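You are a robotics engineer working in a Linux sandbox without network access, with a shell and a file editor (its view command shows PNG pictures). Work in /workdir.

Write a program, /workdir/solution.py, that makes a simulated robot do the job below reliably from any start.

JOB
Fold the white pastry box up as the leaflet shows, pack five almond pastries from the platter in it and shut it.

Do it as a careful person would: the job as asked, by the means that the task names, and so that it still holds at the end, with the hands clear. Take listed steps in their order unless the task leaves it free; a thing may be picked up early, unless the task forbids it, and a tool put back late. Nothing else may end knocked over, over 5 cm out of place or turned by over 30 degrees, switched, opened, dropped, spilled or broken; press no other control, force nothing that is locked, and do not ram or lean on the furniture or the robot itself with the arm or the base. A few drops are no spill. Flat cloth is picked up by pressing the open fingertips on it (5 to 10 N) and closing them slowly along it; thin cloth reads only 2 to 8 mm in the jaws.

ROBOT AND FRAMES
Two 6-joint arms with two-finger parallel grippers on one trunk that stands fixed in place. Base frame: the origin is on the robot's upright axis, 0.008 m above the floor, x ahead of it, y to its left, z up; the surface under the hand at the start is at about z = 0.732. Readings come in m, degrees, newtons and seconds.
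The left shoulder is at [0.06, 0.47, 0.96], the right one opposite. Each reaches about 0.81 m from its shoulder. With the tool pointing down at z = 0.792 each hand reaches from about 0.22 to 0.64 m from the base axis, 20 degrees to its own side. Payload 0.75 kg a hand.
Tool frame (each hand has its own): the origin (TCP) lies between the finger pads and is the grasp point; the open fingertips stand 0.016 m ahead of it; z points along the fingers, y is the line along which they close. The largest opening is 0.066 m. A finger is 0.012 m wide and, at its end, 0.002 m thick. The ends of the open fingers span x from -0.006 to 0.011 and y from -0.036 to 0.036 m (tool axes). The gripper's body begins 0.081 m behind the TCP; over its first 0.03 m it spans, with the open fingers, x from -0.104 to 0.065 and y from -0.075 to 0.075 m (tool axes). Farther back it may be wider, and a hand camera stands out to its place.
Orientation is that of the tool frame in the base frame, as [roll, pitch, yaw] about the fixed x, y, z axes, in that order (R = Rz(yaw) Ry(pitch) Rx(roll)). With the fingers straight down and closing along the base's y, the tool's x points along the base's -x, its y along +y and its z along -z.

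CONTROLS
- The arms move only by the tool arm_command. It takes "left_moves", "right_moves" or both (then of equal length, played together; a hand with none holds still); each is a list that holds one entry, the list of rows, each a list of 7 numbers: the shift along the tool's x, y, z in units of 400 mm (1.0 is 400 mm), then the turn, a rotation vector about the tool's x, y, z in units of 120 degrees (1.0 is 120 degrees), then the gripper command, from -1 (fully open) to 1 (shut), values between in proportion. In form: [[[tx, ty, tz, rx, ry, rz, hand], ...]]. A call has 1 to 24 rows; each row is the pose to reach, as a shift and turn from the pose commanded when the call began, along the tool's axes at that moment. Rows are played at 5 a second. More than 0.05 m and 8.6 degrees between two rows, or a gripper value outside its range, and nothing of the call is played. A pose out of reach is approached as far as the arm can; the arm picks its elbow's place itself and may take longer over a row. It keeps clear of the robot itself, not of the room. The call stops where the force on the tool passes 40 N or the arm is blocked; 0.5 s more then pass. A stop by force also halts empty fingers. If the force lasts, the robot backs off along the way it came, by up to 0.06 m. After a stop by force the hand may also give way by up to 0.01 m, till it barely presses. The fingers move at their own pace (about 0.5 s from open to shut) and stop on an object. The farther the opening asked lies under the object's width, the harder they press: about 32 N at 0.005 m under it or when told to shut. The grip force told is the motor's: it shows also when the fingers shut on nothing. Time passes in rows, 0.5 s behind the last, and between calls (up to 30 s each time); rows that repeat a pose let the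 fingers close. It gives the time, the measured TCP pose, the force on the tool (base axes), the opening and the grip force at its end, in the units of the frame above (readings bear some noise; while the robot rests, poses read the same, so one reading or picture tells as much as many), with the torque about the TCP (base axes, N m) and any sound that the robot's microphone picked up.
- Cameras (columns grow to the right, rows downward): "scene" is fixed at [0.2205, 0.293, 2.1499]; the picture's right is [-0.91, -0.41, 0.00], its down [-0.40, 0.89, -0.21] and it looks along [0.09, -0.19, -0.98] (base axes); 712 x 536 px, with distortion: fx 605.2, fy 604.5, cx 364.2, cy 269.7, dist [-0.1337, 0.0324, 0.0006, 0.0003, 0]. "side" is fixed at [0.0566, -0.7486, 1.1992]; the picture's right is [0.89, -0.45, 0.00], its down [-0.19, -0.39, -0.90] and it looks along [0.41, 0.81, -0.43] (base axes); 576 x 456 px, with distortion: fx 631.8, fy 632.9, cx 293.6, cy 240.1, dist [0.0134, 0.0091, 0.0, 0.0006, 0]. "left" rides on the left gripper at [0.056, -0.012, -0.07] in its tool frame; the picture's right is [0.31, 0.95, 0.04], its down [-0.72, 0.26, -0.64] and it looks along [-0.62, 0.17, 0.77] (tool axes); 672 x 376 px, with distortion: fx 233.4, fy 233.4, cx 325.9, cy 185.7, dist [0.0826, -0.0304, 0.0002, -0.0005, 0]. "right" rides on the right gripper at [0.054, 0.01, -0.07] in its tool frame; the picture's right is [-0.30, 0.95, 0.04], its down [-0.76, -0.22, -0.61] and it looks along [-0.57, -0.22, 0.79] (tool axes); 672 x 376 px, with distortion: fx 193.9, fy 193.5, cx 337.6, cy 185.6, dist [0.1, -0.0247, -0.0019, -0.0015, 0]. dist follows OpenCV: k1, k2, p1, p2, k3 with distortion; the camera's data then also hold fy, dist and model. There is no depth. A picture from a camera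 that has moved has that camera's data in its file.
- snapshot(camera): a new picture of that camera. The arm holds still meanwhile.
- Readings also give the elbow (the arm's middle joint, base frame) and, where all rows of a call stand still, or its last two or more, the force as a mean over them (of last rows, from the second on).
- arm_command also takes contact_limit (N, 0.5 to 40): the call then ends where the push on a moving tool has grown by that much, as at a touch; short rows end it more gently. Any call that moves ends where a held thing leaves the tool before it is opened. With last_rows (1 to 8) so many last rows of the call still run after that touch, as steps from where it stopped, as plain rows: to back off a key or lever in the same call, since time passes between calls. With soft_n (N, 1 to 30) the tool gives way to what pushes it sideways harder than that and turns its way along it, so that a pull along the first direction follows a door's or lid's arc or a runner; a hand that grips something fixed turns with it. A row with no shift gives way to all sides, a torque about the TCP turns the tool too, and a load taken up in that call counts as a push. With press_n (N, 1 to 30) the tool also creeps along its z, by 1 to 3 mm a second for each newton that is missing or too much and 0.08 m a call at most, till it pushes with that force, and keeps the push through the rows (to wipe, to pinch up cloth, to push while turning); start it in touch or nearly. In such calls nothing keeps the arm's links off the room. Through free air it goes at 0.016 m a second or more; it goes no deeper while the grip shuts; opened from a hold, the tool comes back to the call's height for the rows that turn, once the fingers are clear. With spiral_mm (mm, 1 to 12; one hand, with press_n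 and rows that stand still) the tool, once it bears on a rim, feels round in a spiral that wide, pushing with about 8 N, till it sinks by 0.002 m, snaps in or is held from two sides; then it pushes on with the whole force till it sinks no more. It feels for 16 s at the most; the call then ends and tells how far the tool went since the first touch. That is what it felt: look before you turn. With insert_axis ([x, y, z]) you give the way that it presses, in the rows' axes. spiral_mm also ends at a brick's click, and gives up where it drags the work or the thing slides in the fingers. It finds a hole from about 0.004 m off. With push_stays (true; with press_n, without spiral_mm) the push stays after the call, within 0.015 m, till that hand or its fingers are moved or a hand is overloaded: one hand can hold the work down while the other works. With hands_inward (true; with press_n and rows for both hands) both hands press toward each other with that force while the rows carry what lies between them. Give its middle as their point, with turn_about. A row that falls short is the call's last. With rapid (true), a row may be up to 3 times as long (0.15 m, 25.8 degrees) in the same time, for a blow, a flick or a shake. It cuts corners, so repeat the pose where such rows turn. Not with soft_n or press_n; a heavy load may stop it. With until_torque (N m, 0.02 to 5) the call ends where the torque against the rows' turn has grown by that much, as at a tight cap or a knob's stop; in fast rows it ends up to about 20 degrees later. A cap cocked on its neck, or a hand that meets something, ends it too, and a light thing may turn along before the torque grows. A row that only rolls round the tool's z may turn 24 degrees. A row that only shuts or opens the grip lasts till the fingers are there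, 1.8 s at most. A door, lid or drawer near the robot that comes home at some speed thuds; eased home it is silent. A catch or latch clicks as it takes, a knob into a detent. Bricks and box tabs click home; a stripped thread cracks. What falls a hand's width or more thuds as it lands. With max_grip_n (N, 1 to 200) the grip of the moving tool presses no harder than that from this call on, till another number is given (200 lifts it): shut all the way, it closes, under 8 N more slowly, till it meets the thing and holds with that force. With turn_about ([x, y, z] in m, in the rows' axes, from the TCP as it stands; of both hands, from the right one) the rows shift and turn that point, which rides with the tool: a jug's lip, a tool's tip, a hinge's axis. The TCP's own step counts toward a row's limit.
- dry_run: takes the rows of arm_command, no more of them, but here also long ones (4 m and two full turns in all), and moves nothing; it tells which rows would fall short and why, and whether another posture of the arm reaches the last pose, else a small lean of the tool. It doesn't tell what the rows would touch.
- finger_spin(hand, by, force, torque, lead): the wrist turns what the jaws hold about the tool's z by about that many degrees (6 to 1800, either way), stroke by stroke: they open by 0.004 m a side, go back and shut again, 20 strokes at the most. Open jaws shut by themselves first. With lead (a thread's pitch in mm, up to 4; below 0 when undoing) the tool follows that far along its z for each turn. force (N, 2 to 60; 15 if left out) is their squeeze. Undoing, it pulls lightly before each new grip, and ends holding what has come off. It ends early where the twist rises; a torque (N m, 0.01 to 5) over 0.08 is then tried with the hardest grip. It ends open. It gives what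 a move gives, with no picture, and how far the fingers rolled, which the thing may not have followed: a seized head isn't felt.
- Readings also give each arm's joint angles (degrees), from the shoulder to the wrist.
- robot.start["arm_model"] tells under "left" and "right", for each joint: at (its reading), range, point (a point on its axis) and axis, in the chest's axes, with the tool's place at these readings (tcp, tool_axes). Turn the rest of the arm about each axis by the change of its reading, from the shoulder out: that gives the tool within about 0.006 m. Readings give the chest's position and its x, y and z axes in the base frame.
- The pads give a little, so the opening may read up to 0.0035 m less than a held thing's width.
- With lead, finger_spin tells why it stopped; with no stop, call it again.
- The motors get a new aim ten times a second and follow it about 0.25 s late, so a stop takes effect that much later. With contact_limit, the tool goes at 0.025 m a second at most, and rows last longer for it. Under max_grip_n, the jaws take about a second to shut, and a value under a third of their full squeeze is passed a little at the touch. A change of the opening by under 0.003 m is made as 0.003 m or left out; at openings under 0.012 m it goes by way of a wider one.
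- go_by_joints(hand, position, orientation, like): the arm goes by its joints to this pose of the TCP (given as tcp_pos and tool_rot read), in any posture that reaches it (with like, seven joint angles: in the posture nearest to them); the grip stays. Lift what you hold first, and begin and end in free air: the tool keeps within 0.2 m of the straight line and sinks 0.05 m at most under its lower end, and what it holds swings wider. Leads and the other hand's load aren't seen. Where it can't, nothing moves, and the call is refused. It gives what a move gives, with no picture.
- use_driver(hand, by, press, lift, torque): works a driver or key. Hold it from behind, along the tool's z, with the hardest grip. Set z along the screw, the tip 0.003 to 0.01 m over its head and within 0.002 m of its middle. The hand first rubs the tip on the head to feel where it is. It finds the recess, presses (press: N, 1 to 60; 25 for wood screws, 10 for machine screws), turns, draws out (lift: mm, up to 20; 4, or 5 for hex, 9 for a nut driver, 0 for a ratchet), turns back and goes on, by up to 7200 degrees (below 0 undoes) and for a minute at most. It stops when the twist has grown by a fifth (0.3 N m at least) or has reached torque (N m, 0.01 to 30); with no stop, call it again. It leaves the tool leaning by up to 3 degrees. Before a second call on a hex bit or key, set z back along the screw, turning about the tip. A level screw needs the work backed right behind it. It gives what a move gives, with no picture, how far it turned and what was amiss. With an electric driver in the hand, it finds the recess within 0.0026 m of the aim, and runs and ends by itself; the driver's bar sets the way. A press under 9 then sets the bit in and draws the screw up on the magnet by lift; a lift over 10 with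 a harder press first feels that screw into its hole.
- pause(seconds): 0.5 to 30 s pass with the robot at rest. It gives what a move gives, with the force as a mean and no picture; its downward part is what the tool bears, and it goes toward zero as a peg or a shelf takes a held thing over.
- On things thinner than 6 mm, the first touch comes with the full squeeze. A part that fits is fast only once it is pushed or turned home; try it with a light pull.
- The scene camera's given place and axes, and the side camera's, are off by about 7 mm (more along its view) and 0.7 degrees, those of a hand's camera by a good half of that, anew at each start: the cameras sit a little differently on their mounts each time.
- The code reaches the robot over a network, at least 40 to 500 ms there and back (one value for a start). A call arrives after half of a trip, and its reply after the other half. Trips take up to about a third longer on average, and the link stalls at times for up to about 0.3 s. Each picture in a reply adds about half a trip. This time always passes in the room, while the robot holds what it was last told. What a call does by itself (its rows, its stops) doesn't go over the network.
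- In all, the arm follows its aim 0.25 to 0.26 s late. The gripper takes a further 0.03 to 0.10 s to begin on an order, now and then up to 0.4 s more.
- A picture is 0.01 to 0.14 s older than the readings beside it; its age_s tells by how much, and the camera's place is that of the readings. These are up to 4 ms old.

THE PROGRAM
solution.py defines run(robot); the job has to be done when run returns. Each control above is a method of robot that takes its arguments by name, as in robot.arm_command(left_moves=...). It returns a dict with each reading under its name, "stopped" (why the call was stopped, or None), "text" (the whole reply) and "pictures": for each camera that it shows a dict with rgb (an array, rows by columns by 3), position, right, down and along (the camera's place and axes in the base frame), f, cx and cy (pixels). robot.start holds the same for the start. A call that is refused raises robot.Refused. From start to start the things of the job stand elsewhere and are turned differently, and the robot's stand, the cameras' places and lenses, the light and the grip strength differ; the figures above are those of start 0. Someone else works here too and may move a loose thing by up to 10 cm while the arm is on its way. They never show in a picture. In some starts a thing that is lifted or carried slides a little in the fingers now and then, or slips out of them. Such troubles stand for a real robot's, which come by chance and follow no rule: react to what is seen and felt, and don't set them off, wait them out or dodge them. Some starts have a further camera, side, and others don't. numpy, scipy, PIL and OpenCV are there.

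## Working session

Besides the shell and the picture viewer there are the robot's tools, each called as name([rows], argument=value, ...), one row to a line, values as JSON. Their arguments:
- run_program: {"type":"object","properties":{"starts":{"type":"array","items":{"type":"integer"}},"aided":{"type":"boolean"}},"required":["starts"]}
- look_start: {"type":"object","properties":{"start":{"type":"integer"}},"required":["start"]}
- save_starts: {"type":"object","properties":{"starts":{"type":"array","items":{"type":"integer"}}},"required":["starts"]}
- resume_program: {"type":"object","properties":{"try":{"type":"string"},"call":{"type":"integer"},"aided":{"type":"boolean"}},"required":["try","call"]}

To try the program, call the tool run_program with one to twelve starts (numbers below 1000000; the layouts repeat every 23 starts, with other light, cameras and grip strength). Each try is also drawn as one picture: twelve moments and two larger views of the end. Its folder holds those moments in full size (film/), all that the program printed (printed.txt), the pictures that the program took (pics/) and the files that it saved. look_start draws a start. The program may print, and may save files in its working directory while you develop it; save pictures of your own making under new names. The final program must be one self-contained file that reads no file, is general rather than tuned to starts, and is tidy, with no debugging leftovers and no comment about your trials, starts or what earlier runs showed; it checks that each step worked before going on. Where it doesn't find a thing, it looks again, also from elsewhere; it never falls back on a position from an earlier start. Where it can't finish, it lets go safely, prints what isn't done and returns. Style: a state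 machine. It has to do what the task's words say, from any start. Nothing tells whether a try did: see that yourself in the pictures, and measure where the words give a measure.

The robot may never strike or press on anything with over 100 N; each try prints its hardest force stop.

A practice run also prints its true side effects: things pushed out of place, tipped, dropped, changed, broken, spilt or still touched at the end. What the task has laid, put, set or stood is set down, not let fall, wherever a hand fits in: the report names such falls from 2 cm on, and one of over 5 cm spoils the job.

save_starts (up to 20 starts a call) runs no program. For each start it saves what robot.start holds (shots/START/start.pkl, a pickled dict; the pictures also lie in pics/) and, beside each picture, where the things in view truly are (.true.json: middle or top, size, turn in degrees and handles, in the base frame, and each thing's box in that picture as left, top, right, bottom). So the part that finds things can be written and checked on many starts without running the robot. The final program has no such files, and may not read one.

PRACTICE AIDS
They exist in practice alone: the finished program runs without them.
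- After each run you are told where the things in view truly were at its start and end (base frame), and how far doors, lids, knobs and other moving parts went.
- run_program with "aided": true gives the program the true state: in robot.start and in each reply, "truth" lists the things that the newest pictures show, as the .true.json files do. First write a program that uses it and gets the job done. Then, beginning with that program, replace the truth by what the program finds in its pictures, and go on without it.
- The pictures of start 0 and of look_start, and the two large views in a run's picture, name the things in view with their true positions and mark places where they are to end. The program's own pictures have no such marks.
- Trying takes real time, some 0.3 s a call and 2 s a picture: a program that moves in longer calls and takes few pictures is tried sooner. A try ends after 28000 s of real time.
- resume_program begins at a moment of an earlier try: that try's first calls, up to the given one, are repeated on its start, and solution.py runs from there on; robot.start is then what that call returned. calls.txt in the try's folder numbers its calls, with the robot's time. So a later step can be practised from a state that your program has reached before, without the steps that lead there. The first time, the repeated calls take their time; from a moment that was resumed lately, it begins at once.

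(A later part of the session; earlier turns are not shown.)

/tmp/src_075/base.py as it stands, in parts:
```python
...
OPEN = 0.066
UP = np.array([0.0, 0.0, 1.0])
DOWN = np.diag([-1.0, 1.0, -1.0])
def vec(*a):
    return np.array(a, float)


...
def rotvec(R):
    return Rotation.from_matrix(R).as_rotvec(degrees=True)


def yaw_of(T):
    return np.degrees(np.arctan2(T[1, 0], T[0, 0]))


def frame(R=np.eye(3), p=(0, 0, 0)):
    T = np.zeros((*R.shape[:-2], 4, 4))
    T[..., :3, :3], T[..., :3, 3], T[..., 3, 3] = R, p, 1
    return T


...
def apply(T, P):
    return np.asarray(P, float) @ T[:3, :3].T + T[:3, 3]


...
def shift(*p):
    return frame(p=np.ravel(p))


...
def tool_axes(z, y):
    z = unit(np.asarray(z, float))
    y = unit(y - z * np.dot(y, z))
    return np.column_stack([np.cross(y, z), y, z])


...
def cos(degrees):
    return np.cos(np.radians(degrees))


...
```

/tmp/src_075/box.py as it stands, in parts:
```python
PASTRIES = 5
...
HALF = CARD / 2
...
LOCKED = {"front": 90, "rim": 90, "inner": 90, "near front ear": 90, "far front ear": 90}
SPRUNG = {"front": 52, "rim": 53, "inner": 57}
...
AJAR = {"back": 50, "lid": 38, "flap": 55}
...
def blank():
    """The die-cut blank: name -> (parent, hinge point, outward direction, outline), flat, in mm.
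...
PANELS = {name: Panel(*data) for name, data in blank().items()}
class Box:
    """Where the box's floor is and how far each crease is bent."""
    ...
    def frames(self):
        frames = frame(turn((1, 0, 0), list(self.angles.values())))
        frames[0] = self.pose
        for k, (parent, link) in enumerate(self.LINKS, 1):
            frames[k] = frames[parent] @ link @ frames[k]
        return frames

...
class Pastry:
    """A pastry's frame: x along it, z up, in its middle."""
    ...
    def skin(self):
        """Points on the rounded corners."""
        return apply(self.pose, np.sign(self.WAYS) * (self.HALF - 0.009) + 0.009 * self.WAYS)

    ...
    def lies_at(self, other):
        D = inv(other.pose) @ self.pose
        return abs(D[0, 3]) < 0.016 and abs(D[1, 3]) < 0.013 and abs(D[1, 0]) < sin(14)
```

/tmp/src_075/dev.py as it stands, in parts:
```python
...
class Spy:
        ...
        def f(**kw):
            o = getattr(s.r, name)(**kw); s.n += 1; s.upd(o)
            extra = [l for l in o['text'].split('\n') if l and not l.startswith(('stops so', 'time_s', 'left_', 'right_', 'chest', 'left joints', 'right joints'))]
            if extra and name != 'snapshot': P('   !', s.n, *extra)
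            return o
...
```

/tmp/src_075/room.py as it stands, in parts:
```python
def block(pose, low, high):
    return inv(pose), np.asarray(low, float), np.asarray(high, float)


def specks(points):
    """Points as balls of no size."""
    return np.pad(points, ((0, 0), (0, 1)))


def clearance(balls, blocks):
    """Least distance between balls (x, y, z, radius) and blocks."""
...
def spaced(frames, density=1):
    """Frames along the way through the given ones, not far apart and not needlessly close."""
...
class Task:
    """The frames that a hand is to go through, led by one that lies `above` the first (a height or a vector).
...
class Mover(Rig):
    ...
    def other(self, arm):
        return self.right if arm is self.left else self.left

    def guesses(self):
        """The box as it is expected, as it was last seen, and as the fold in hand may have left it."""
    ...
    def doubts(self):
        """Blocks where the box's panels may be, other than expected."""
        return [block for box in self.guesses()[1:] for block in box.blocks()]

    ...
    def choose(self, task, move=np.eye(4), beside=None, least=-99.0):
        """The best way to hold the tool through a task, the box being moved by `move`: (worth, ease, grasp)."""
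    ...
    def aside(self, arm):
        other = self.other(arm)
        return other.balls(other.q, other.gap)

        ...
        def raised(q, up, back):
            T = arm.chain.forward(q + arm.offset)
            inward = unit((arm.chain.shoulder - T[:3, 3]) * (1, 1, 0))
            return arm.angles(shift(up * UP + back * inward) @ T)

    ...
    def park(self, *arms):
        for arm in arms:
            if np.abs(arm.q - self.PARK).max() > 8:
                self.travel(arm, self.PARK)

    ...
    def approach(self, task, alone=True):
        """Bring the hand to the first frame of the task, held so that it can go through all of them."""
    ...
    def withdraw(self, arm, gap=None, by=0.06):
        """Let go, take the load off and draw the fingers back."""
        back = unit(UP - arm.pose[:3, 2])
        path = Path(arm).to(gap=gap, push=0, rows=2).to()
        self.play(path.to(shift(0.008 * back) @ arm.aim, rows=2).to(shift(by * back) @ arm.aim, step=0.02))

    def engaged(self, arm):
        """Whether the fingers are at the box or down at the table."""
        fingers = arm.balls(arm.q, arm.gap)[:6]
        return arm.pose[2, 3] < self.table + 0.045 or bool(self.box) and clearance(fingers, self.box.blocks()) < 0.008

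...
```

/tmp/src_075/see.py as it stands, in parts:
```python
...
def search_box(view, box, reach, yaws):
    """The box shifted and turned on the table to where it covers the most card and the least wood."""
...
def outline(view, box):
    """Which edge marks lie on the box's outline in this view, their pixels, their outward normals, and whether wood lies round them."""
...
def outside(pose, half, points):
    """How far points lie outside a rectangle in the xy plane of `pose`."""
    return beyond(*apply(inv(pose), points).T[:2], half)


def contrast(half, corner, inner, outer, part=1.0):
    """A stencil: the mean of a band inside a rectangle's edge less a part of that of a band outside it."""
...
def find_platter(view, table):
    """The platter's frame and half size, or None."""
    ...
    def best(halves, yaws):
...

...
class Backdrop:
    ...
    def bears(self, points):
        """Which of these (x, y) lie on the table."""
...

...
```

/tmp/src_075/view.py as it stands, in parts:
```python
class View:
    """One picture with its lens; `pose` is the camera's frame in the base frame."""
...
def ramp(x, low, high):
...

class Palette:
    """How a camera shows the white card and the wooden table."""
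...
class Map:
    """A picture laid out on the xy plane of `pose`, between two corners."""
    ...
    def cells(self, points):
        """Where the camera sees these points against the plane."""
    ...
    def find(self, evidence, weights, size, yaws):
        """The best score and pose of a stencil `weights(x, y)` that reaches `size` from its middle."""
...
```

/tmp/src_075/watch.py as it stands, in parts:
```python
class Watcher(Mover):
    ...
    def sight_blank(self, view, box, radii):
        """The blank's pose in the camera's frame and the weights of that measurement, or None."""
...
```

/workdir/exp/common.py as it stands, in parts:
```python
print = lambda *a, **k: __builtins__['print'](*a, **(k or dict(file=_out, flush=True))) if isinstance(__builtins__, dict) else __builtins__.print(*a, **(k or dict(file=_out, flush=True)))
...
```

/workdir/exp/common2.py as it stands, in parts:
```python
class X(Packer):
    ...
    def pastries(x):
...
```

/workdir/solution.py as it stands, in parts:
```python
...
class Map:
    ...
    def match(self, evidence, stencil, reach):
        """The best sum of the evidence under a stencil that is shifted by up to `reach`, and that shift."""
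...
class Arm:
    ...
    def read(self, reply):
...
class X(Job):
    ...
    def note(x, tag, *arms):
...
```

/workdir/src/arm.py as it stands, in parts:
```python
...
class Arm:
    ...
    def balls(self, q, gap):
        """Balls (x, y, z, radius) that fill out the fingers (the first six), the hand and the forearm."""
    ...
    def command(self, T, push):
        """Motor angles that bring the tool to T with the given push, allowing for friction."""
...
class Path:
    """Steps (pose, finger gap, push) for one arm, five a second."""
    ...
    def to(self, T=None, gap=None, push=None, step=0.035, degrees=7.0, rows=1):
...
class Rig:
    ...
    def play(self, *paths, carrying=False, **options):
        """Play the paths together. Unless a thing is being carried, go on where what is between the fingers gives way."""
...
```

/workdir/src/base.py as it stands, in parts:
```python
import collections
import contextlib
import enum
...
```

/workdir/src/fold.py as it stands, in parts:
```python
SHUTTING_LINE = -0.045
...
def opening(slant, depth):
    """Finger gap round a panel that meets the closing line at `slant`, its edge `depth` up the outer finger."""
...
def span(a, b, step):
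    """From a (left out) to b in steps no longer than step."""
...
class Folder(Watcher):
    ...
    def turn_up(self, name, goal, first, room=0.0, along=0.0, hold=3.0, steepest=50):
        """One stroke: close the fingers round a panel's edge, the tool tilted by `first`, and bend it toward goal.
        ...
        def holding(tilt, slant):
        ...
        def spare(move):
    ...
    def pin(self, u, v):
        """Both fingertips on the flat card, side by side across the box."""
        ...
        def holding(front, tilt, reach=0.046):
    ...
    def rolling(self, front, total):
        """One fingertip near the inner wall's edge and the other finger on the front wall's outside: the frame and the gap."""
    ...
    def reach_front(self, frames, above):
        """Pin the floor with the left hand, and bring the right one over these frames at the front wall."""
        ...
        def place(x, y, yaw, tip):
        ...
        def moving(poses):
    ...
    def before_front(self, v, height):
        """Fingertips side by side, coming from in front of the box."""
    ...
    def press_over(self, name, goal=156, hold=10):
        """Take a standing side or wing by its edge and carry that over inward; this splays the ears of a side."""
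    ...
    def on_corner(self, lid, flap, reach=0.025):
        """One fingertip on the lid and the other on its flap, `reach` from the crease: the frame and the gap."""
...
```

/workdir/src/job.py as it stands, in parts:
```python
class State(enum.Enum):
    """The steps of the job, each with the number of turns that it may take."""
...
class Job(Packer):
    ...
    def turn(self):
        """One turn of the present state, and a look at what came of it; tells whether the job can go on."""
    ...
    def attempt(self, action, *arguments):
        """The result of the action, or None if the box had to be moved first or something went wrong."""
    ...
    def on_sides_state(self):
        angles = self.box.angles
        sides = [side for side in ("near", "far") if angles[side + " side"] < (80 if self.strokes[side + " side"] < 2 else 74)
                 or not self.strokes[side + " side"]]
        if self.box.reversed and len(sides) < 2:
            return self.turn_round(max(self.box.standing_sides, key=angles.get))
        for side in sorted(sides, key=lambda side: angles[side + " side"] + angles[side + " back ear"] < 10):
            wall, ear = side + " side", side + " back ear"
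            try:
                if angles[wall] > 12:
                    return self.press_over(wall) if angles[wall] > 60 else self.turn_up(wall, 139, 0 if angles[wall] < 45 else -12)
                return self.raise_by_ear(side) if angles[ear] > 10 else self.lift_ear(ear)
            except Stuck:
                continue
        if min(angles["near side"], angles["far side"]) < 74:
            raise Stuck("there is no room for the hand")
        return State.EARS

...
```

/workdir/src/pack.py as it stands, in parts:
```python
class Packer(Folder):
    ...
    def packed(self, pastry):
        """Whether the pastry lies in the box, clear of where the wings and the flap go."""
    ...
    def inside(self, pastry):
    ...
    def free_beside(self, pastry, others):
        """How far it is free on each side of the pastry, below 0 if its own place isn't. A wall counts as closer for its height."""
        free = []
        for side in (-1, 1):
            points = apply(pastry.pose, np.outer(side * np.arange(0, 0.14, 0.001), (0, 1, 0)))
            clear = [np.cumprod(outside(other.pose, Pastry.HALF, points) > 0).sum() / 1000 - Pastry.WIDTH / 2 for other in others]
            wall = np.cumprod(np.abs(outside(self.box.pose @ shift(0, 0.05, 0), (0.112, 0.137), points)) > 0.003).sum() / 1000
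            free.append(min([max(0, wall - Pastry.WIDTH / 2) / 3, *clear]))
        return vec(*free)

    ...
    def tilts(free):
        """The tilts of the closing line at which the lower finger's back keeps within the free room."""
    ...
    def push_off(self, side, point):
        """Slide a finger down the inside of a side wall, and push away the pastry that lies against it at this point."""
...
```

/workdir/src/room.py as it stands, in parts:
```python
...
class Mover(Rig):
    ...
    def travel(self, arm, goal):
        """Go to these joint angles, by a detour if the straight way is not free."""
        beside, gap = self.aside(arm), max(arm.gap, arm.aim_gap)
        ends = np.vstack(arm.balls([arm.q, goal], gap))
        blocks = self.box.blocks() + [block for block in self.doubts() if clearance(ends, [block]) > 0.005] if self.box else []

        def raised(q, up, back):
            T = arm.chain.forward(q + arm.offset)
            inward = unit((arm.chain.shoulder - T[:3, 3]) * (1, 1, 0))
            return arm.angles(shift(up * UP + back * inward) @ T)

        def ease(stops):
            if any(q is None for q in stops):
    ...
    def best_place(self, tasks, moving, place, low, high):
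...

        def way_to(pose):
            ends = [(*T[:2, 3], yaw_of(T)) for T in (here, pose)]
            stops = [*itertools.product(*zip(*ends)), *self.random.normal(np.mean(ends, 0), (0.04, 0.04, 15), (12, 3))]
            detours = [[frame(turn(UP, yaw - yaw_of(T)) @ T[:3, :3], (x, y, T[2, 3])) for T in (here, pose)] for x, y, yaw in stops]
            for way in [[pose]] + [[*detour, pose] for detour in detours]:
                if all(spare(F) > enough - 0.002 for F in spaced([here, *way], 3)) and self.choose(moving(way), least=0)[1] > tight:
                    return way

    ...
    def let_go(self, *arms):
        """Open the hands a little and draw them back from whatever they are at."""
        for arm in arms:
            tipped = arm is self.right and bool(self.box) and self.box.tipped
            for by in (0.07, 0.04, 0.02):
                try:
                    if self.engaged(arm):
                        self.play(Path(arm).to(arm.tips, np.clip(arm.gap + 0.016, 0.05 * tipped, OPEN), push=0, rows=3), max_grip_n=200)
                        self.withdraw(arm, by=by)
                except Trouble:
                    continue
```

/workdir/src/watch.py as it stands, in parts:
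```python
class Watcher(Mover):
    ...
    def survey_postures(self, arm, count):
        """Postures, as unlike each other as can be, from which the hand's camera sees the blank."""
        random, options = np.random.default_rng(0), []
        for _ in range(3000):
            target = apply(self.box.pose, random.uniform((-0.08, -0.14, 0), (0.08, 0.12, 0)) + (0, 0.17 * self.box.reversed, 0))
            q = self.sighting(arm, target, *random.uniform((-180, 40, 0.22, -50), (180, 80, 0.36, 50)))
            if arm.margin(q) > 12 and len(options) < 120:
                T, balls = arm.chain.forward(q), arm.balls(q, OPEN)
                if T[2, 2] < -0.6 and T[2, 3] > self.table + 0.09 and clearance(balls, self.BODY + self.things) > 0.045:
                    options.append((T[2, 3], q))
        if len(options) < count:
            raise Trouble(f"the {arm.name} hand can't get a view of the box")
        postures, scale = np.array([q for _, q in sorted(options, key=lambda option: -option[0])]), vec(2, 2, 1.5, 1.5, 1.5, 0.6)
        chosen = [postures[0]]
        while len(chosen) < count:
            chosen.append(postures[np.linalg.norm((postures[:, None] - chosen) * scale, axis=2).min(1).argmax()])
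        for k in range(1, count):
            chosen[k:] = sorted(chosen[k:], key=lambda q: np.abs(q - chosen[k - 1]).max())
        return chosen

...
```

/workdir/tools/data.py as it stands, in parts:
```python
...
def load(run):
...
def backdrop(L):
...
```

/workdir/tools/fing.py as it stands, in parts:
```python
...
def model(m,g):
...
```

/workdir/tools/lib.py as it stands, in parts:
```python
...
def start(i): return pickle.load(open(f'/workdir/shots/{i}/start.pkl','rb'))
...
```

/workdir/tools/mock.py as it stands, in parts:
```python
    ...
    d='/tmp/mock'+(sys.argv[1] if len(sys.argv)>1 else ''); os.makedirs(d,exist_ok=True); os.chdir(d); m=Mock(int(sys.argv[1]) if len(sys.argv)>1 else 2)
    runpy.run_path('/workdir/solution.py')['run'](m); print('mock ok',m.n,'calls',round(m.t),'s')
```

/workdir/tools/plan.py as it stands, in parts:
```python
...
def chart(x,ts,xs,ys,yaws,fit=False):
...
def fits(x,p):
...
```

```bash
cd /workdir && cp -r src /tmp/src_081 && cat > tools/final.py <<'E'
import re, ast, sys
parts = [open(f'/workdir/src/{n}.py').read().strip('\n') for n in 'base kin view arm box room see track crust watch fold pack job'.split()]
out = []
for line in '\n\n\n'.join(parts).split('\n'):
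    if re.match(r"\s*(self\.note\(|P\(|self\.peek\(|self\.misfit =)", line): continue
    out.append(re.sub(r"; self\.note\(.*$", "", line))
s = re.sub(r'\n{4,}', '\n\n\n', '\n'.join(out)) + '\n'
ast.parse(s); assert 'note(' not in s and 'peek' not in s
open(sys.argv[1] if len(sys.argv) > 1 else '/workdir/solution.py', 'w').write(s)
E
python3 tools/final.py /tmp/final.py; wc /tmp/final.py; for n in 110 120 130 140; do awk -v n=$n 'length>n' /tmp/final.py | wc -l; done; python3 -c "import black" ; python3 -c "import yapf"; python3 -m pyflakes --version; awk 'length>120{print NR": "$0}' /tmp/final.py; sed -n 60,68p src/job.py
```

```text
  2568  15658 131824 /tmp/final.py
182
75
20
4
387:         centres = np.concatenate([P[:, :3] @ T[..., :3, :3].swapaxes(-1, -2) + T[..., None, :3, 3] for T, P in parts], -2)
472:         """Play the paths together. Unless a thing is being carried, go on where what is between the fingers gives way."""
475:         goals = np.array([[np.r_[arm.command(T, push), gap] for arm, (T, gap, push) in zip(arms, step)] for step in steps])
566:                  [(106.6, 146), (118, 149.5), (128, 158), (138.2, 171.9), (148.5, 191.2), (148.5, 291.7), (106.6, 307.8)])):
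650:         frames[:, :3, 3] += HALF * frames[:, :3, 2] * np.sign(((eye - frames[:, :3, 3]) * frames[:, :3, 2]).sum(1))[:, None]
659:         return [block(T, panel.outline.min(0), panel.outline.max(0)) for T, panel in zip(self.frames(), PANELS.values())]
684:         return self.pose @ frame(turn((1, 0, 0), tilt) @ DOWN) @ shift(0, 0, np.interp(room, (0.003, 0.012), (0.0025, 0.008)) / cos(tilt))
724:         return density * max(np.linalg.norm(B[:3, 3] - A[:3, 3]) / 0.04, np.linalg.norm(rotvec(A[:3, :3].T @ B[:3, :3])) / 14)
782:         others = [AJAR] if self.box.angles["back"] > 80 else [SPRUNG, LOCKED] if self.seen["rim"] > 20 > self.seen["back"] else []
842:         blocks = self.box.blocks() + [block for block in self.doubts() if clearance(ends, [block]) > 0.005] if self.box else []
876:         """Search the poses `place(*x)` for one near x = 0 where these tasks are easy: the ease, and the poses that lead there.
890:             detours = [[frame(turn(UP, yaw - yaw_of(T)) @ T[:3, :3], (x, y, T[2, 3])) for T in (here, pose)] for x, y, yaw in stops]
892:                 if all(spare(F) > enough - 0.002 for F in spaced([here, *way], 3)) and self.choose(moving(way), least=0)[1] > tight:
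903:                 if ease - cost < best[0] or not self.backdrop.bears(apply(pose, feet)[:, :2]).all() or spare(pose) < max(enough, 0):
950:         if not (task.partner or self.engaged(other)) and self.choose(task, beside=self.aside(arm) + (0, 0, 0, 0.04))[0] < self.choose(task)[0]:
978:                         self.play(Path(arm).to(arm.tips, np.clip(arm.gap + 0.016, 0.05 * tipped, OPEN), push=0, rows=3), max_grip_n=200)
1016:     """Which edge marks lie on the box's outline in this view, their pixels, their outward normals, and whether wood lies round them."""
1034:     """Seek the card's edge within `radius` pixels of the outline: marks, pixels found, normals, and marks in plain view."""
1100:     foreign = (foreign + ndimage.grey_closing(foreign, 9) - ndimage.grey_opening(chart.card * ramp(chart.bright, 0.6, 0.8), 5)) / 2
1103:         return max(((*chart.find(foreign, contrast(half, 0, 0.015, 0.012), 0.225, yaws), vec(*half)) for half in halves),
1107:     score, pose, half = best([(length, half[1]) for length in np.arange(0.146, 0.193, 0.002)], yaw_of(pose) + vec(-1, 0, 1))
1108:     score, pose, half = best([(half[0], width) for width in np.arange(0.064, 0.086, 0.0015)], yaw_of(pose) + vec(-1, 0, 1))
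1116:     parts, count = ndimage.label(ndimage.binary_opening((chart.card > 0.6) & (chart.bright > 0.6) & ~taken, iterations=2))
1136:         parts, _ = ndimage.label(ndimage.binary_opening((np.ptp(shade, axis=-1) < 0.16 * shade[..., 0]) & (shade[..., 0] > 0.6), iterations=3))
1143:         foreign = self(chart) & ~ndimage.binary_dilation(panels, iterations=2) & (np.ptp(shade, axis=-1) > 0.3 * shade[..., 0])
1173:         self.low, self.high = (np.array([f(panel.outline, 0)[:2] for panel in panels])[:, None] for f in (np.min, np.max))
1208:         contents = [(1, apply(box.pose @ shift(0, 0, z), 0.88 * PANELS["floor"].outline)) for box in boxes for z in (0, 0.012)]
1226:         return ((self.region[mask] < -0.5).sum() + (self.region[~mask] > 0.5).sum() + 300) / ((self.region[mask] > 0.5).sum() + 1)
1234:         marks, ways = np.einsum("nij,nj->ni", R, model.marks) + p[model.mark_panels], np.einsum("nij,nj->ni", R, model.ways)
1246:         weight = sides[:, 1] * ramp(facing, 0.2, 0.6) * ~(crossed & (part < 0.999) & (part > 0)).any(0) * np.minimum(length, 3)
1272:         """The evidence, less the doubt in what is unexpected. The front is locked once it stands upright or the lid is raised."""
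1316:         charts = [Map(view, pose, 0.012 - half, half - 0.012, 0.003) for pose, half in (platter, (box.pose, vec(0.1, 0.08)))]
1342:             cv2.fillConvexPoly(image, cv2.convexHull(np.round(16 * chart.cells(pastry.skin())).astype(np.int32)), 1, shift=4)
1420:             x, _, fitting, plain = align(lambda x: Box(rough @ motion([0, 0, *x])), [view], vec(3, 10, 10, 10), (6, 3, 2))
1456:             target = apply(self.box.pose, random.uniform((-0.08, -0.14, 0), (0.08, 0.12, 0)) + (0, 0.17 * self.box.reversed, 0))
1464:         postures, scale = np.array([q for _, q in sorted(options, key=lambda option: -option[0])]), vec(2, 2, 1.5, 1.5, 1.5, 0.6)
1500:                 seen = seen or self.sight_blank(view, search_box(view, self.box, 0.07, range(-9, 10, 3)), (20, 12, 8, 5, 3, 2))
1579:         boxes += [guess for guess, box in zip(self.guesses(), boxes) if np.linalg.norm((guess.pose - box.pose)[:, 3]) > 0.012]
1635:         """Press beside the crease with one finger and raise the ear's end with the other, a little differently each time."""
1698:         path = self.approach(Task(arm, [start, holding(first, shut), holding(last, shut), holding(last, 90)], wide, 10, 0.05))
1723:         pinning = Task(self.right, [self.pin(0.05 if name == "near front ear" else -0.05, -0.175)], 0.05, (30, 40, 50), 0.04)
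1881:         self.play(Path(arm).to(holding(min(front, 27), first + 10), push=-11 * UP, rows=7).to(holding(27, 45), degrees=3.8))
1888:         """One fingertip near the inner wall's edge and the other finger on the front wall's outside: the frame and the gap."""
1904:         path = self.reach_front([before, *frames], 0.03).to(before, self.rolling(*stages[0])[1], step=0.012).to(frames[0], step=0.008)
1937:         """Press and then squeeze the inner wall round, step by step as it gives way, with the front wall held upright."""
1944:             self.play(Path(arm).to(F, max(0, gap - squeeze), push, rows=3).to(), Path(self.left).to(push=relief * self.left.aim_push))
1947:             now = np.degrees(np.arctan2(z, y)) % 360 + 2 if np.hypot(y, z) < 0.048 or z > -0.02 else 180 + np.degrees(np.arccos(min(1, -y / 0.048)))
2034:         """The right hand tips the box forward, so that its lid floats, and the left makes these (panel, goal, hold) strokes."""
2066:         path = self.approach(task, alone=False).to(task.frames[1], step=0.012).to(task.frames[2], opening(50, 0.031), rows=5)
2100:         return Task(self.right, [self.pin(0, 0.0)], 0.04, (30,), 0.06), lifting, Task(arm, arc, 0.04, 0, -0.04 * arc[0][:3, 2])
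2136:         return self.box.pose @ frame(turn((1, 0, 0), 45) @ tool_axes(-UP, vec(1, 0, 0)), (SHUTTING_LINE, v, height)) @ shift(-0.0049, 0, 0)
2162:         self.box.angles.update({name: 0.59 * goal} | {ear: -37 for ear, panel in PANELS.items() if panel.parent == name})
2168:         low, high = apply(box.panel("flap"), (SHUTTING_LINE, reach, -HALF)), apply(box.panel("lid"), (SHUTTING_LINE, 0.15, -HALF))
2169:         return frame(tool_axes(np.cross(high - low, box.pose[:3, 0]), high - low), (low + high) / 2), np.linalg.norm(high - low)
2176:         stop, flap, ahead = self.before_front(-0.095, 0.04), np.clip(self.box.angles["flap"], 35, 62), self.box.pose[:3, 1]
2184:         coming = [frame(taken[:3, :3], self.on_corner(a, flap)[0][:3, 3]) for a in span(36 if lid > BENT_LID else 48, 66, 3)]
2190:         """The left hand swings the lid over and then backs the box; the right tucks the flap in and presses the lid home."""
2204:             path = Path(left).to(shift(0.012 * UP + 0.02 * ahead) @ arc[-1], step=0.012).to(shift(0.025 * (UP + ahead)) @ backing, step=0.015)
2220:         """Bend the flap in while the lid sinks, and let it go behind the front wall; tells whether the lid then goes home.
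2227:                 self.play(Path(right).to(*self.on_corner(lid, bend), force * (1 + extra / 9) * ahead - 3 * UP, rows=5).to(),
2258:         """One after another: the scene camera's view, and steep views of the box and of the platter from the right hand."""
2291:         """How far it is free on each side of the pastry, below 0 if its own place isn't. A wall counts as closer for its height."""
2295:             clear = [np.cumprod(outside(other.pose, Pastry.HALF, points) > 0).sum() / 1000 - Pastry.WIDTH / 2 for other in others]
2296:             wall = np.cumprod(np.abs(outside(self.box.pose @ shift(0, 0.05, 0), (0.112, 0.137), points)) > 0.003).sum() / 1000
2315:                         for first in self.tilts(free) for last in self.tilts(there) if abs(first - last) <= 30 and min(there) > -0.008]
2332:         places = [next((k for k, slot in enumerate(self.slots()) if pastry.lies_at(slot) and self.packed(pastry)), PASTRIES)
2336:             return self.inside(self.pastries[n]), np.linalg.norm(self.pastries[n].pose[:3, 3] - self.right.chain.shoulder)
2347:         if not any(outside(pose, half, pastry.pose[:3, 3]) < 0 for pastry in self.pastries) or np.linalg.norm(self.pulled) > 0.1:
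2352:             if self.backdrop.bears((points + move)[:, :2]).mean() > 0.85 and clearance(specks(points + move), self.box.blocks()) > 0.005:
2371:         """Slide a finger down the inside of a side wall, and push away the pastry that lies against it at this point."""
2387:                 return self.push_off("far side" if u.mean() > 0 else "near side", pastry.skin()[np.abs(u) > 0.098].mean(0))
2467:         return following or self.state is State.SURVEY or any(self.attempt(look) for look in (self.watch, self.search, self.search))
2485:         sides = [side for side in ("near", "far") if angles[side + " side"] < (80 if self.strokes[side + " side"] < 2 else 74)
2493:                     return self.press_over(wall) if angles[wall] > 60 else self.turn_up(wall, 139, 0 if angles[wall] < 45 else -12)
2526:         strokes = [(name, *rest) for name, least, *rest in (("far wing", 45, 140, 3), ("near wing", 45, 140, 3), ("flap", 40, 98, 1))
        sides = [side for side in ("near", "far") if angles[side + " side"] < (80 if self.strokes[side + " side"] < 2 else 74)
                 or not self.strokes[side + " side"]]
        if self.box.reversed and len(sides) < 2:
            return self.turn_round(max(self.box.standing_sides, key=angles.get))
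        for side in sorted(sides, key=lambda side: angles[side + " side"] + angles[side + " back ear"] < 10):
            wall, ear = side + " side", side + " back ear"
            try:
                if angles[wall] > 12:
                    return self.press_over(wall) if angles[wall] > 60 else self.turn_up(wall, 139, 0 if angles[wall] < 45 else -12)Traceback (most recent call last):
  File "<string>", line 1, in <module>
    import black
ModuleNotFoundError: No module named 'black'
Traceback (most recent call last):
  File "<string>", line 1, in <module>
    import yapf
ModuleNotFoundError: No module named 'yapf'
python3.13: No module named pyflakes
```

```bash
cd /workdir && cat > /tmp/tidy1.py <<'E'
import glob
def S(a, b):
    hits = [f for f in glob.glob('/workdir/src/*.py') if a in open(f).read()]
    assert len(hits) == 1 and open(hits[0]).read().count(a) == 1, (hits, a)
    s = open(hits[0]).read(); open(hits[0], 'w').write(s.replace(a, b))
E
cat > /tmp/t2.py <<'E'
exec(open('/tmp/tidy1.py').read())
S('import collections\n', '''"""Folds the pastry box up, packs five pastries in it and shuts it.

The arms and the cameras are first calibrated on the flat blank. A state machine (Job) then follows the leaflet: after
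each stroke it fits a hinged model of the box to new pictures, and goes on only when the fold is seen to stand.

Poses are 4 x 4 frames in the base frame; lengths are in metres, angles in degrees and forces in newtons.
"""

import collections
''')
S('''        centres = np.concatenate([P[:, :3] @ T[..., :3, :3].swapaxes(-1, -2) + T[..., None, :3, 3] for T, P in parts], -2)''',
'''        centres = np.concatenate([P[:, :3] @ T[..., :3, :3].swapaxes(-1, -2) + T[..., None, :3, 3]
                                  for T, P in parts], -2)''')
S('''"""Play the paths together. Unless a thing is being carried, go on where what is between the fingers gives way."""''',
'''"""Play the paths together. Unless `carrying`, go on where what is between the fingers gives way."""''')
S('''        goals = np.array([[np.r_[arm.command(T, push), gap] for arm, (T, gap, push) in zip(arms, step)] for step in steps])''',
'''        goals = np.array([[np.r_[arm.command(T, push), gap] for arm, (T, gap, push) in zip(arms, step)]
                          for step in steps])''')
S('''(148.5, 191.2), (148.5, 291.7), (106.6, 307.8)])):''', '''(148.5, 191.2), (148.5, 291.7),
                  (106.6, 307.8)])):''')
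S('''        frames[:, :3, 3] += HALF * frames[:, :3, 2] * np.sign(((eye - frames[:, :3, 3]) * frames[:, :3, 2]).sum(1))[:, None]''',
'''        normals = frames[:, :3, 2]
        frames[:, :3, 3] += HALF * normals * np.sign(((eye - frames[:, :3, 3]) * normals).sum(1))[:, None]''')
S('''        return [block(T, panel.outline.min(0), panel.outline.max(0)) for T, panel in zip(self.frames(), PANELS.values())]''',
'''        return [block(T, panel.outline.min(0), panel.outline.max(0))
                for T, panel in zip(self.frames(), PANELS.values())]''')
S('''        return self.pose @ frame(turn((1, 0, 0), tilt) @ DOWN) @ shift(0, 0, np.interp(room, (0.003, 0.012), (0.0025, 0.008)) / cos(tilt))''',
'''        depth = np.interp(room, (0.003, 0.012), (0.0025, 0.008)) / cos(tilt)
        return self.pose @ frame(turn((1, 0, 0), tilt) @ DOWN) @ shift(0, 0, depth)''')
S('''        return density * max(np.linalg.norm(B[:3, 3] - A[:3, 3]) / 0.04, np.linalg.norm(rotvec(A[:3, :3].T @ B[:3, :3])) / 14)''',
'''        return density * max(np.linalg.norm(B[:3, 3] - A[:3, 3]) / 0.04,
                             np.linalg.norm(rotvec(A[:3, :3].T @ B[:3, :3])) / 14)''')
S('''        others = [AJAR] if self.box.angles["back"] > 80 else [SPRUNG, LOCKED] if self.seen["rim"] > 20 > self.seen["back"] else []
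        for angles in [self.seen, *others]:''',
'''        others = [self.seen]
        if self.box.angles["back"] > 80:
            others += [AJAR]
        elif self.seen["rim"] > 20 > self.seen["back"]:
            others += [SPRUNG, LOCKED]
        for angles in others:''')
S('''        ends = np.vstack(arm.balls([arm.q, goal], gap))
        blocks = self.box.blocks() + [block for block in self.doubts() if clearance(ends, [block]) > 0.005] if self.box else []''',
'''        ends, blocks = np.vstack(arm.balls([arm.q, goal], gap)), []
        if self.box:
            blocks = self.box.blocks() + [block for block in self.doubts() if clearance(ends, [block]) > 0.005]''')
S('''"""Search the poses `place(*x)` for one near x = 0 where these tasks are easy: the ease, and the poses that lead there.

        `moving(poses)` is the task that takes the box along.''',
'''"""Search the poses `place(*x)` for one near x = 0 where these tasks are easy.

        `moving(poses)` is the task that takes the box along. Gives the ease, and the poses that lead there.''')
S('''for T in (here, pose)] for x, y, yaw in stops]''', '''for T in (here, pose)]
                       for x, y, yaw in stops]''')
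S('''                if all(spare(F) > enough - 0.002 for F in spaced([here, *way], 3)) and self.choose(moving(way), least=0)[1] > tight:''',
'''                free = all(spare(F) > enough - 0.002 for F in spaced([here, *way], 3))
                if free and self.choose(moving(way), least=0)[1] > tight:''')
S('''                if ease - cost < best[0] or not self.backdrop.bears(apply(pose, feet)[:, :2]).all() or spare(pose) < max(enough, 0):''',
'''                if ease - cost < best[0] or not fits(pose):''')
S('''        def way_to(pose):''', '''        def fits(pose):
            return self.backdrop.bears(apply(pose, feet)[:, :2]).all() and spare(pose) >= max(enough, 0)

        def way_to(pose):''')
S('''        if not (task.partner or self.engaged(other)) and self.choose(task, beside=self.aside(arm) + (0, 0, 0, 0.04))[0] < self.choose(task)[0]:
            self.park(other)''',
'''        berth = self.aside(arm) + (0, 0, 0, 0.04)
        if not (task.partner or self.engaged(other)) and self.choose(task, beside=berth)[0] < self.choose(task)[0]:
            self.park(other)''')
S('''                try:
                    if self.engaged(arm):
                        self.play(Path(arm).to(arm.tips, np.clip(arm.gap + 0.016, 0.05 * tipped, OPEN), push=0, rows=3), max_grip_n=200)
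                        self.withdraw(arm, by=by)
                except Trouble:
                    continue''',
'''                if self.engaged(arm):
                    gap = np.clip(arm.gap + 0.016, 0.05 * tipped, OPEN)
                    with contextlib.suppress(Trouble):
                        self.play(Path(arm).to(arm.tips, gap, push=0, rows=3), max_grip_n=200)
                        self.withdraw(arm, by=by)''')
S('''    """Which edge marks lie on the box's outline in this view, their pixels, their outward normals, and whether wood lies round them."""''',
'''    """The edge marks on the box's outline: their numbers, pixels and outward normals, and if wood lies round them."""''')
S('''"""Seek the card's edge within `radius` pixels of the outline: marks, pixels found, normals, and marks in plain view."""''',
'''"""Seek the card's edge within `radius` pixels of the outline.

    Gives the marks that are found, their pixels and normals, and how many marks are in plain view.
    """''')
S('''    foreign = (foreign + ndimage.grey_closing(foreign, 9) - ndimage.grey_opening(chart.card * ramp(chart.bright, 0.6, 0.8), 5)) / 2''',
'''    card = ndimage.grey_opening(chart.card * ramp(chart.bright, 0.6, 0.8), 5)
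    foreign = (foreign + ndimage.grey_closing(foreign, 9) - card) / 2''')
S('''        return max(((*chart.find(foreign, contrast(half, 0, 0.015, 0.012), 0.225, yaws), vec(*half)) for half in halves),
                   key=lambda option: option[0])''',
'''        options = [(*chart.find(foreign, contrast(half, 0, 0.015, 0.012), 0.225, yaws), vec(*half)) for half in halves]
        return max(options, key=lambda option: option[0])''')
S('''    score, pose, half = best([(length, half[1]) for length in np.arange(0.146, 0.193, 0.002)], yaw_of(pose) + vec(-1, 0, 1))
    score, pose, half = best([(half[0], width) for width in np.arange(0.064, 0.086, 0.0015)], yaw_of(pose) + vec(-1, 0, 1))''',
'''    lengths, widths = np.arange(0.146, 0.193, 0.002), np.arange(0.064, 0.086, 0.0015)
    score, pose, half = best([(length, half[1]) for length in lengths], yaw_of(pose) + vec(-1, 0, 1))
    score, pose, half = best([(half[0], width) for width in widths], yaw_of(pose) + vec(-1, 0, 1))''')
S('''    parts, count = ndimage.label(ndimage.binary_opening((chart.card > 0.6) & (chart.bright > 0.6) & ~taken, iterations=2))''',
'''    parts, _ = ndimage.label(ndimage.binary_opening((chart.card > 0.6) & (chart.bright > 0.6) & ~taken, iterations=2))''')
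S('''        parts, _ = ndimage.label(ndimage.binary_opening((np.ptp(shade, axis=-1) < 0.16 * shade[..., 0]) & (shade[..., 0] > 0.6), iterations=3))''',
'''        light, cast = shade[..., 0], np.ptp(shade, axis=-1)
        parts, _ = ndimage.label(ndimage.binary_opening((cast < 0.16 * light) & (light > 0.6), iterations=3))''')
S('''& (np.ptp(shade, axis=-1) > 0.3 * shade[..., 0])''', '''& (cast > 0.3 * light)''')
S('''        self.low, self.high = (np.array([f(panel.outline, 0)[:2] for panel in panels])[:, None] for f in (np.min, np.max))''',
'''        self.low = np.array([panel.outline.min(0)[None, :2] for panel in panels])
        self.high = np.array([panel.outline.max(0)[None, :2] for panel in panels])''')
S('''        contents = [(1, apply(box.pose @ shift(0, 0, z), 0.88 * PANELS["floor"].outline)) for box in boxes for z in (0, 0.012)]''',
'''        contents = [(1, apply(box.pose @ shift(0, 0, z), 0.88 * PANELS["floor"].outline))
                    for box in boxes for z in (0, 0.012)]''')
S('''        return ((self.region[mask] < -0.5).sum() + (self.region[~mask] > 0.5).sum() + 300) / ((self.region[mask] > 0.5).sum() + 1)''',
'''        within, without = self.region[mask], self.region[~mask]
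        return ((within < -0.5).sum() + (without > 0.5).sum() + 300) / ((within > 0.5).sum() + 1)''')
S('''        marks, ways = np.einsum("nij,nj->ni", R, model.marks) + p[model.mark_panels], np.einsum("nij,nj->ni", R, model.ways)''',
'''        marks = np.einsum("nij,nj->ni", R, model.marks) + p[model.mark_panels]
        ways = np.einsum("nij,nj->ni", R, model.ways)''')
S('''        weight = sides[:, 1] * ramp(facing, 0.2, 0.6) * ~(crossed & (part < 0.999) & (part > 0)).any(0) * np.minimum(length, 3)''',
'''        visible = ~(crossed & (part < 0.999) & (part > 0)).any(0)
        weight = sides[:, 1] * ramp(facing, 0.2, 0.6) * visible * np.minimum(length, 3)''')
S('''"""The evidence, less the doubt in what is unexpected. The front is locked once it stands upright or the lid is raised."""''',
'''"""The evidence, less the doubt in what is unexpected.

        The front has to be locked once it stands upright or the lid is raised.
        """''')
S('''0.003) for pose, half in (platter, (box.pose, vec(0.1, 0.08)))]''', '''0.003)
                  for pose, half in (platter, (box.pose, vec(0.1, 0.08)))]''')
S('''            cv2.fillConvexPoly(image, cv2.convexHull(np.round(16 * chart.cells(pastry.skin())).astype(np.int32)), 1, shift=4)''',
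'''            corners = np.round(16 * chart.cells(pastry.skin())).astype(np.int32)
            cv2.fillConvexPoly(image, cv2.convexHull(corners), 1, shift=4)''')
S('''            target = apply(self.box.pose, random.uniform((-0.08, -0.14, 0), (0.08, 0.12, 0)) + (0, 0.17 * self.box.reversed, 0))''',
'''            target = apply(middle, random.uniform((-0.08, -0.14, 0), (0.08, 0.12, 0)))''')
S('''        random, options = np.random.default_rng(0), []
''', '''        random, options = np.random.default_rng(0), []
        middle = self.box.pose @ shift(0, 0.17 * self.box.reversed, 0)
''')
S('''        postures, scale = np.array([q for _, q in sorted(options, key=lambda option: -option[0])]), vec(2, 2, 1.5, 1.5, 1.5, 0.6)
        chosen = [postures[0]]''',
'''        postures = np.array([q for _, q in sorted(options, key=lambda option: -option[0])])
        chosen, scale = [postures[0]], vec(2, 2, 1.5, 1.5, 1.5, 0.6)''')
S('''                seen = seen or self.sight_blank(view, search_box(view, self.box, 0.07, range(-9, 10, 3)), (20, 12, 8, 5, 3, 2))''',
'''                if not seen:
                    guess = search_box(view, self.box, 0.07, range(-9, 10, 3))
                    seen = self.sight_blank(view, guess, (20, 12, 8, 5, 3, 2))''')
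S('''        boxes += [guess for guess, box in zip(self.guesses(), boxes) if np.linalg.norm''', '''        boxes += [guess for guess, box in zip(self.guesses(), boxes)
                  if np.linalg.norm''')
S('''"""Press beside the crease with one finger and raise the ear's end with the other, a little differently each time."""''',
'''"""Press beside the crease with one finger and raise the ear's end with the other; a repeat differs a little."""''')
S('''        path = self.approach(Task(arm, [start, holding(first, shut), holding(last, shut), holding(last, 90)], wide, 10, 0.05))''',
'''        frames = [start, holding(first, shut), holding(last, shut), holding(last, 90)]
        path = self.approach(Task(arm, frames, wide, 10, 0.05))''')
S('''        pinning = Task(self.right, [self.pin(0.05 if name == "near front ear" else -0.05, -0.175)], 0.05, (30, 40, 50), 0.04)''',
'''        pin = self.pin(0.05 if name == "near front ear" else -0.05, -0.175)
        pinning = Task(self.right, [pin], 0.05, (30, 40, 50), 0.04)''')
S('''        self.play(Path(arm).to(holding(min(front, 27), first + 10), push=-11 * UP, rows=7).to(holding(27, 45), degrees=3.8))''',
'''        path = Path(arm).to(holding(min(front, 27), first + 10), push=-11 * UP, rows=7)
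        self.play(path.to(holding(27, 45), degrees=3.8))''')
S('''"""One fingertip near the inner wall's edge and the other finger on the front wall's outside: the frame and the gap."""''',
'''"""One fingertip near the inner wall's edge, the other finger outside the front wall: the frame and the gap."""''')
S('''        path = self.reach_front([before, *frames], 0.03).to(before, self.rolling(*stages[0])[1], step=0.012).to(frames[0], step=0.008)''',
'''        path = self.reach_front([before, *frames], 0.03)
        path.to(before, self.rolling(*stages[0])[1], step=0.012).to(frames[0], step=0.008)''')
S('''"""Press and then squeeze the inner wall round, step by step as it gives way, with the front wall held upright."""''',
'''"""Press and then squeeze the inner wall round as it gives way, with the front wall held upright."""''')
S('''push, rows=3).to(), Path(self.left).to(push=relief''', '''push, rows=3).to(),
                      Path(self.left).to(push=relief''')
S('''            now = np.degrees(np.arctan2(z, y)) % 360 + 2 if np.hypot(y, z) < 0.048 or z > -0.02 else 180 + np.degrees(np.arccos(min(1, -y / 0.048)))''',
'''            if np.hypot(y, z) < 0.048 or z > -0.02:
                now = np.degrees(np.arctan2(z, y)) % 360 + 2
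            else:
                now = 180 + np.degrees(np.arccos(np.clip(-y / 0.048, -1, 1)))''')
S('''"""The right hand tips the box forward, so that its lid floats, and the left makes these (panel, goal, hold) strokes."""''',
'''"""The right hand tips the box so that its lid floats; the left makes these (panel, goal, hold) strokes."""''')
S('''        path = self.approach(task, alone=False).to(task.frames[1], step=0.012).to(task.frames[2], opening(50, 0.031), rows=5)''',
'''        path = self.approach(task, alone=False).to(task.frames[1], step=0.012)
        path.to(task.frames[2], opening(50, 0.031), rows=5)''')
S('''        return Task(self.right, [self.pin(0, 0.0)], 0.04, (30,), 0.06), lifting, Task(arm, arc, 0.04, 0, -0.04 * arc[0][:3, 2])''',
'''        pinning = Task(self.right, [self.pin(0, 0)], 0.04, (30,), 0.06)
        return pinning, lifting, Task(arm, arc, 0.04, 0, -0.04 * arc[0][:3, 2])''')
S('''        return self.box.pose @ frame(turn((1, 0, 0), 45) @ tool_axes(-UP, vec(1, 0, 0)), (SHUTTING_LINE, v, height)) @ shift(-0.0049, 0, 0)''',
'''        axes = turn((1, 0, 0), 45) @ tool_axes(-UP, vec(1, 0, 0))
        return self.box.pose @ frame(axes, (SHUTTING_LINE, v, height)) @ shift(-0.0049, 0, 0)''')
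S('''        self.box.angles.update({name: 0.59 * goal} | {ear: -37 for ear, panel in PANELS.items() if panel.parent == name})''',
'''        self.box.angles[name] = 0.59 * goal
        self.box.angles.update({ear: -37 for ear, panel in PANELS.items() if panel.parent == name})''')
S('''        low, high = apply(box.panel("flap"), (SHUTTING_LINE, reach, -HALF)), apply(box.panel("lid"), (SHUTTING_LINE, 0.15, -HALF))
        return frame(tool_axes(np.cross(high - low, box.pose[:3, 0]), high - low), (low + high) / 2), np.linalg.norm(high - low)''',
'''        low = apply(box.panel("flap"), (SHUTTING_LINE, reach, -HALF))
        across = apply(box.panel("lid"), (SHUTTING_LINE, 0.15, -HALF)) - low
        return frame(tool_axes(np.cross(across, box.pose[:3, 0]), across), low + across / 2), np.linalg.norm(across)''')
S('''        stop, flap, ahead = self.before_front(-0.095, 0.04), np.clip(self.box.angles["flap"], 35, 62), self.box.pose[:3, 1]''',
'''        stop, ahead = self.before_front(-0.095, 0.04), self.box.pose[:3, 1]
        flap = np.clip(self.box.angles["flap"], 35, 62)''')
S('''[0][:3, 3]) for a in span(36 if lid''', '''[0][:3, 3])
                  for a in span(36 if lid''')
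S('''"""The left hand swings the lid over and then backs the box; the right tucks the flap in and presses the lid home."""''',
'''"""The left hand swings the lid over and backs the box; the right tucks the flap in and presses the lid home."""''')
S('''step=0.012).to(shift(0.025 * (UP + ahead)) @ backing, step=0.015)''', '''step=0.012)
            path.to(shift(0.025 * (UP + ahead)) @ backing, step=0.015)''')
S('''"""Bend the flap in while the lid sinks, and let it go behind the front wall; tells whether the lid then goes home.''',
'''"""Bend the flap in while the lid sinks, and let it go behind the front wall; tells whether the lid goes home.''')
S('''                self.play(Path(right).to(*self.on_corner(lid, bend), force * (1 + extra / 9) * ahead - 3 * UP, rows=5).to(),''',
'''                push = force * (1 + extra / 9) * ahead - 3 * UP
                self.play(Path(right).to(*self.on_corner(lid, bend), push, rows=5).to(),''')
S('''"""How far it is free on each side of the pastry, below 0 if its own place isn't. A wall counts as closer for its height."""''',
'''"""How far it is free on each side of the pastry, below 0 if its own place isn't.

        A wall counts as closer than it is, for its height.
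        """''')
S('''        free = []
        for side in (-1, 1):
            points = apply(pastry.pose, np.outer(side * np.arange(0, 0.14, 0.001), (0, 1, 0)))
            clear = [np.cumprod(outside(other.pose, Pastry.HALF, points) > 0).sum() / 1000 - Pastry.WIDTH / 2 for other in others]
            wall = np.cumprod(np.abs(outside(self.box.pose @ shift(0, 0.05, 0), (0.112, 0.137), points)) > 0.003).sum() / 1000
            free.append(min([max(0, wall - Pastry.WIDTH / 2) / 3, *clear]))''',
'''        def reach(clear):
            return np.cumprod(clear).sum() / 1000 - Pastry.WIDTH / 2

        free = []
        for side in (-1, 1):
            points = apply(pastry.pose, np.outer(side * np.arange(0, 0.14, 0.001), (0, 1, 0)))
            gaps = [reach(outside(other.pose, Pastry.HALF, points) > 0) for other in others]
            wall = reach(np.abs(outside(self.box.pose @ shift(0, 0.05, 0), (0.112, 0.137), points)) > 0.003)
            free.append(min([max(0, wall) / 3, *gaps]))''')
S('''for last in self.tilts(there) if abs(first - last)''', '''for last in self.tilts(there)
                        if abs(first - last)''')
S('''        places = [next((k for k, slot in enumerate(self.slots()) if pastry.lies_at(slot) and self.packed(pastry)), PASTRIES)
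                  for pastry in self.pastries]

        def urgency(n):
            return self.inside(self.pastries[n]), np.linalg.norm(self.pastries[n].pose[:3, 3] - self.right.chain.shoulder)

''', '''        def place(pastry):
            slots = self.slots() if self.packed(pastry) else []
            return next((k for k, slot in enumerate(slots) if pastry.lies_at(slot)), PASTRIES)

        def urgency(n):
            pastry = self.pastries[n]
            return self.inside(pastry), np.linalg.norm(pastry.pose[:3, 3] - self.right.chain.shoulder)

        places = [place(pastry) for pastry in self.pastries]
''')
S('''        if not any(outside(pose, half, pastry.pose[:3, 3]) < 0 for pastry in self.pastries) or np.linalg.norm(self.pulled) > 0.1:''',
'''        laden = any(outside(pose, half, pastry.pose[:3, 3]) < 0 for pastry in self.pastries)
        if not laden or np.linalg.norm(self.pulled) > 0.1:''')
S('''            if self.backdrop.bears((points + move)[:, :2]).mean() > 0.85 and clearance(specks(points + move), self.box.blocks()) > 0.005:''',
'''            moved = points + move
            if self.backdrop.bears(moved[:, :2]).mean() > 0.85 and clearance(specks(moved), self.box.blocks()) > 0.005:''')
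S('''"""Slide a finger down the inside of a side wall, and push away the pastry that lies against it at this point."""''',
'''"""Slide a finger down inside a side wall, and push away the pastry that lies against it at this point."""''')
S('''                return self.push_off("far side" if u.mean() > 0 else "near side", pastry.skin()[np.abs(u) > 0.098].mean(0))''',
'''                point = pastry.skin()[np.abs(u) > 0.098].mean(0)
                return self.push_off("far side" if u.mean() > 0 else "near side", point)''')
S('''        return following or self.state is State.SURVEY or any(self.attempt(look) for look in (self.watch, self.search, self.search))''',
'''        if following or self.state is State.SURVEY:
            return True
        return any(self.attempt(look) for look in (self.watch, self.search, self.search))''')
S('''        angles = self.box.angles
        sides = [side for side in ("near", "far") if angles[side + " side"] < (80 if self.strokes[side + " side"] < 2 else 74)
                 or not self.strokes[side + " side"]]''',
'''        def stands(wall):
            return self.strokes[wall] and angles[wall] >= (80 if self.strokes[wall] < 2 else 74)

        angles = self.box.angles
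        sides = [side for side in ("near", "far") if not stands(side + " side")]''')
S('''                if angles[wall] > 12:
                    return self.press_over(wall) if angles[wall] > 60 else self.turn_up(wall, 139, 0 if angles[wall] < 45 else -12)''',
'''                if angles[wall] > 60:
                    return self.press_over(wall)
                if angles[wall] > 12:
                    return self.turn_up(wall, 139, 0 if angles[wall] < 45 else -12)''')
S('''        strokes = [(name, *rest) for name, least, *rest in (("far wing", 45, 140, 3), ("near wing", 45, 140, 3), ("flap", 40, 98, 1))
                   if angles[name] < least]''',
'''        folds = (("far wing", 45, 140, 3), ("near wing", 45, 140, 3), ("flap", 40, 98, 1))
        strokes = [(name, goal, hold) for name, least, goal, hold in folds if angles[name] < least]''')
E
python3 /tmp/t2.py && python3 tools/final.py /tmp/final.py && awk 'length>120{print NR": "$0}' /tmp/final.py; grep -c '0\.0049' /tmp/final.py; grep -c 'max_grip_n=200' /tmp/final.py; grep -c 'key=lambda option: option\[0\]' /tmp/final.py; ls shots | head -40; cat tools/mockall.sh; grep -n 'find_blank\|locate_platter\|overhead_views' -r tools exp/*.py --include=*.py | grep -v state.py | cut -c1-150
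```

```text
1461:             x, _, fitting, plain = align(lambda x: Box(rough @ motion([0, 0, *x])), [view], vec(3, 10, 10, 10), (6, 3, 2))
2320:         """One after another: the scene camera's view, and steep views of the box and of the platter from the right hand."""
4
7
12
0
1
10
11
12
13
14
15
16
17
18
19
2
20
21
22
3
4
42
43
5
6
65
66
7
8
88
89
9
#!/bin/bash
cd /workdir; echo ${@:-0 1 2 3 4 5 6 7 8 9 10 11} | tr ' ' '\n' | OMP_NUM_THREADS=1 xargs -P2 -I{} sh -c 'python3 tools/mock.py {} > /tmp/mock{}.txt 2>&1'
for i in ${@:-0 1 2 3 4 5 6 7 8 9 10 11}; do echo "$i: $(cut -c9-12 /tmp/mock$i.txt) d$(grep -c drag /tmp/mock$i/out.txt) $(grep slot /tmp/mock$i/out.txt | awk '{printf "%s%s",$3,substr($4,1,1)}' | sed s/0r1r2r3r4r//) $(grep -v present /tmp/mock$i/out.txt | grep -B1 -E '^(While|Not|[A-Za-z]*Error)' | grep -v '^--' | sed -E 's/^ *[0-9]+ (t[0-9]+ >> )?//; s/While [a-z ]*:/!/; s/Not done.*/NOT DONE/; s/ [0-9]+,.*//' | sort | uniq -c | sed -E 's/^ +//' | tr '\n' ';' | cut -c1-300)"; done
exp/common.py:35:            x.park(*x.arms); x.find_blank(); x.J = about(x.box.pose[:3, 3], UP, x.s.r.J[2]) @ shift(*x.s.r.J[:2], 0); D = x.J @ true_
```

```bash
cd /workdir && cat > /tmp/t3.py <<'E'
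import pickle, json, glob, os
exec(open('/tmp/final.py').read())
for s in list(range(0,23,2)):
    st = pickle.load(open(f'shots/{s}/start.pkl','rb'))
    T = {}
    for f in glob.glob(f'shots/{s}/pics/*.true.json'):
        d = json.load(open(f)); d = d if isinstance(d, list) else d.get('things', d.get('truth'))
        for t in d: T[t['name']] = t
    pl, bx = T['platter'], T['white pastry box']; table = bx['centre'][2] - HALF
    out = [s, np.round(st['left_tcp_pos'],2), np.round(st['right_tcp_pos'],2)]
    for cam in ('right', 'side'):
        if cam not in st['pictures']: continue
        v = View(st['pictures'][cam]); v.palette = Palette(Map(v, shift(0,0,table), (0.25,-0.35),(0.62,0.55),0.005).rgb)
        p = find_platter(v, table); out += [cam, p and np.round(1000*(p[0][:2,3]-pl['centre'][:2]))]
    v = View(st['pictures']['left']); v.palette = Palette(Map(v, shift(0,0,table), (0.25,-0.35),(0.62,0.55),0.005).rgb)
    out += [np.round(1000*(search_box(v, Box(g), 0.45, range(-88,89,4)).pose[:2,3]-bx['centre'][:2])) for g in (shift(0.42, 0.15, table), frame(turn(UP, 180), (0.42, 0.3, table)))]
    print(*out, flush=True)
E
OMP_NUM_THREADS=1 python3 /tmp/t3.py
```

```text
0 [0.34 0.08 1.01] [ 0.41 -0.36  1.  ] right [-16.  -3.] side [-4. -6.] [-13.   4.] [337.  49.]
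2 [0.33 0.12 1.  ] [ 0.36 -0.21  1.03] right [-16.   4.] side [-10. -32.] [-21. -20.] [429. -25.]Traceback (most recent call last):
  File "/tmp/t3.py", line 9, in <module>
    pl, bx = T['platter'], T['white pastry box']; table = bx['centre'][2] - HALF
             ~^^^^^^^^^^^
KeyError: 'platter'
```

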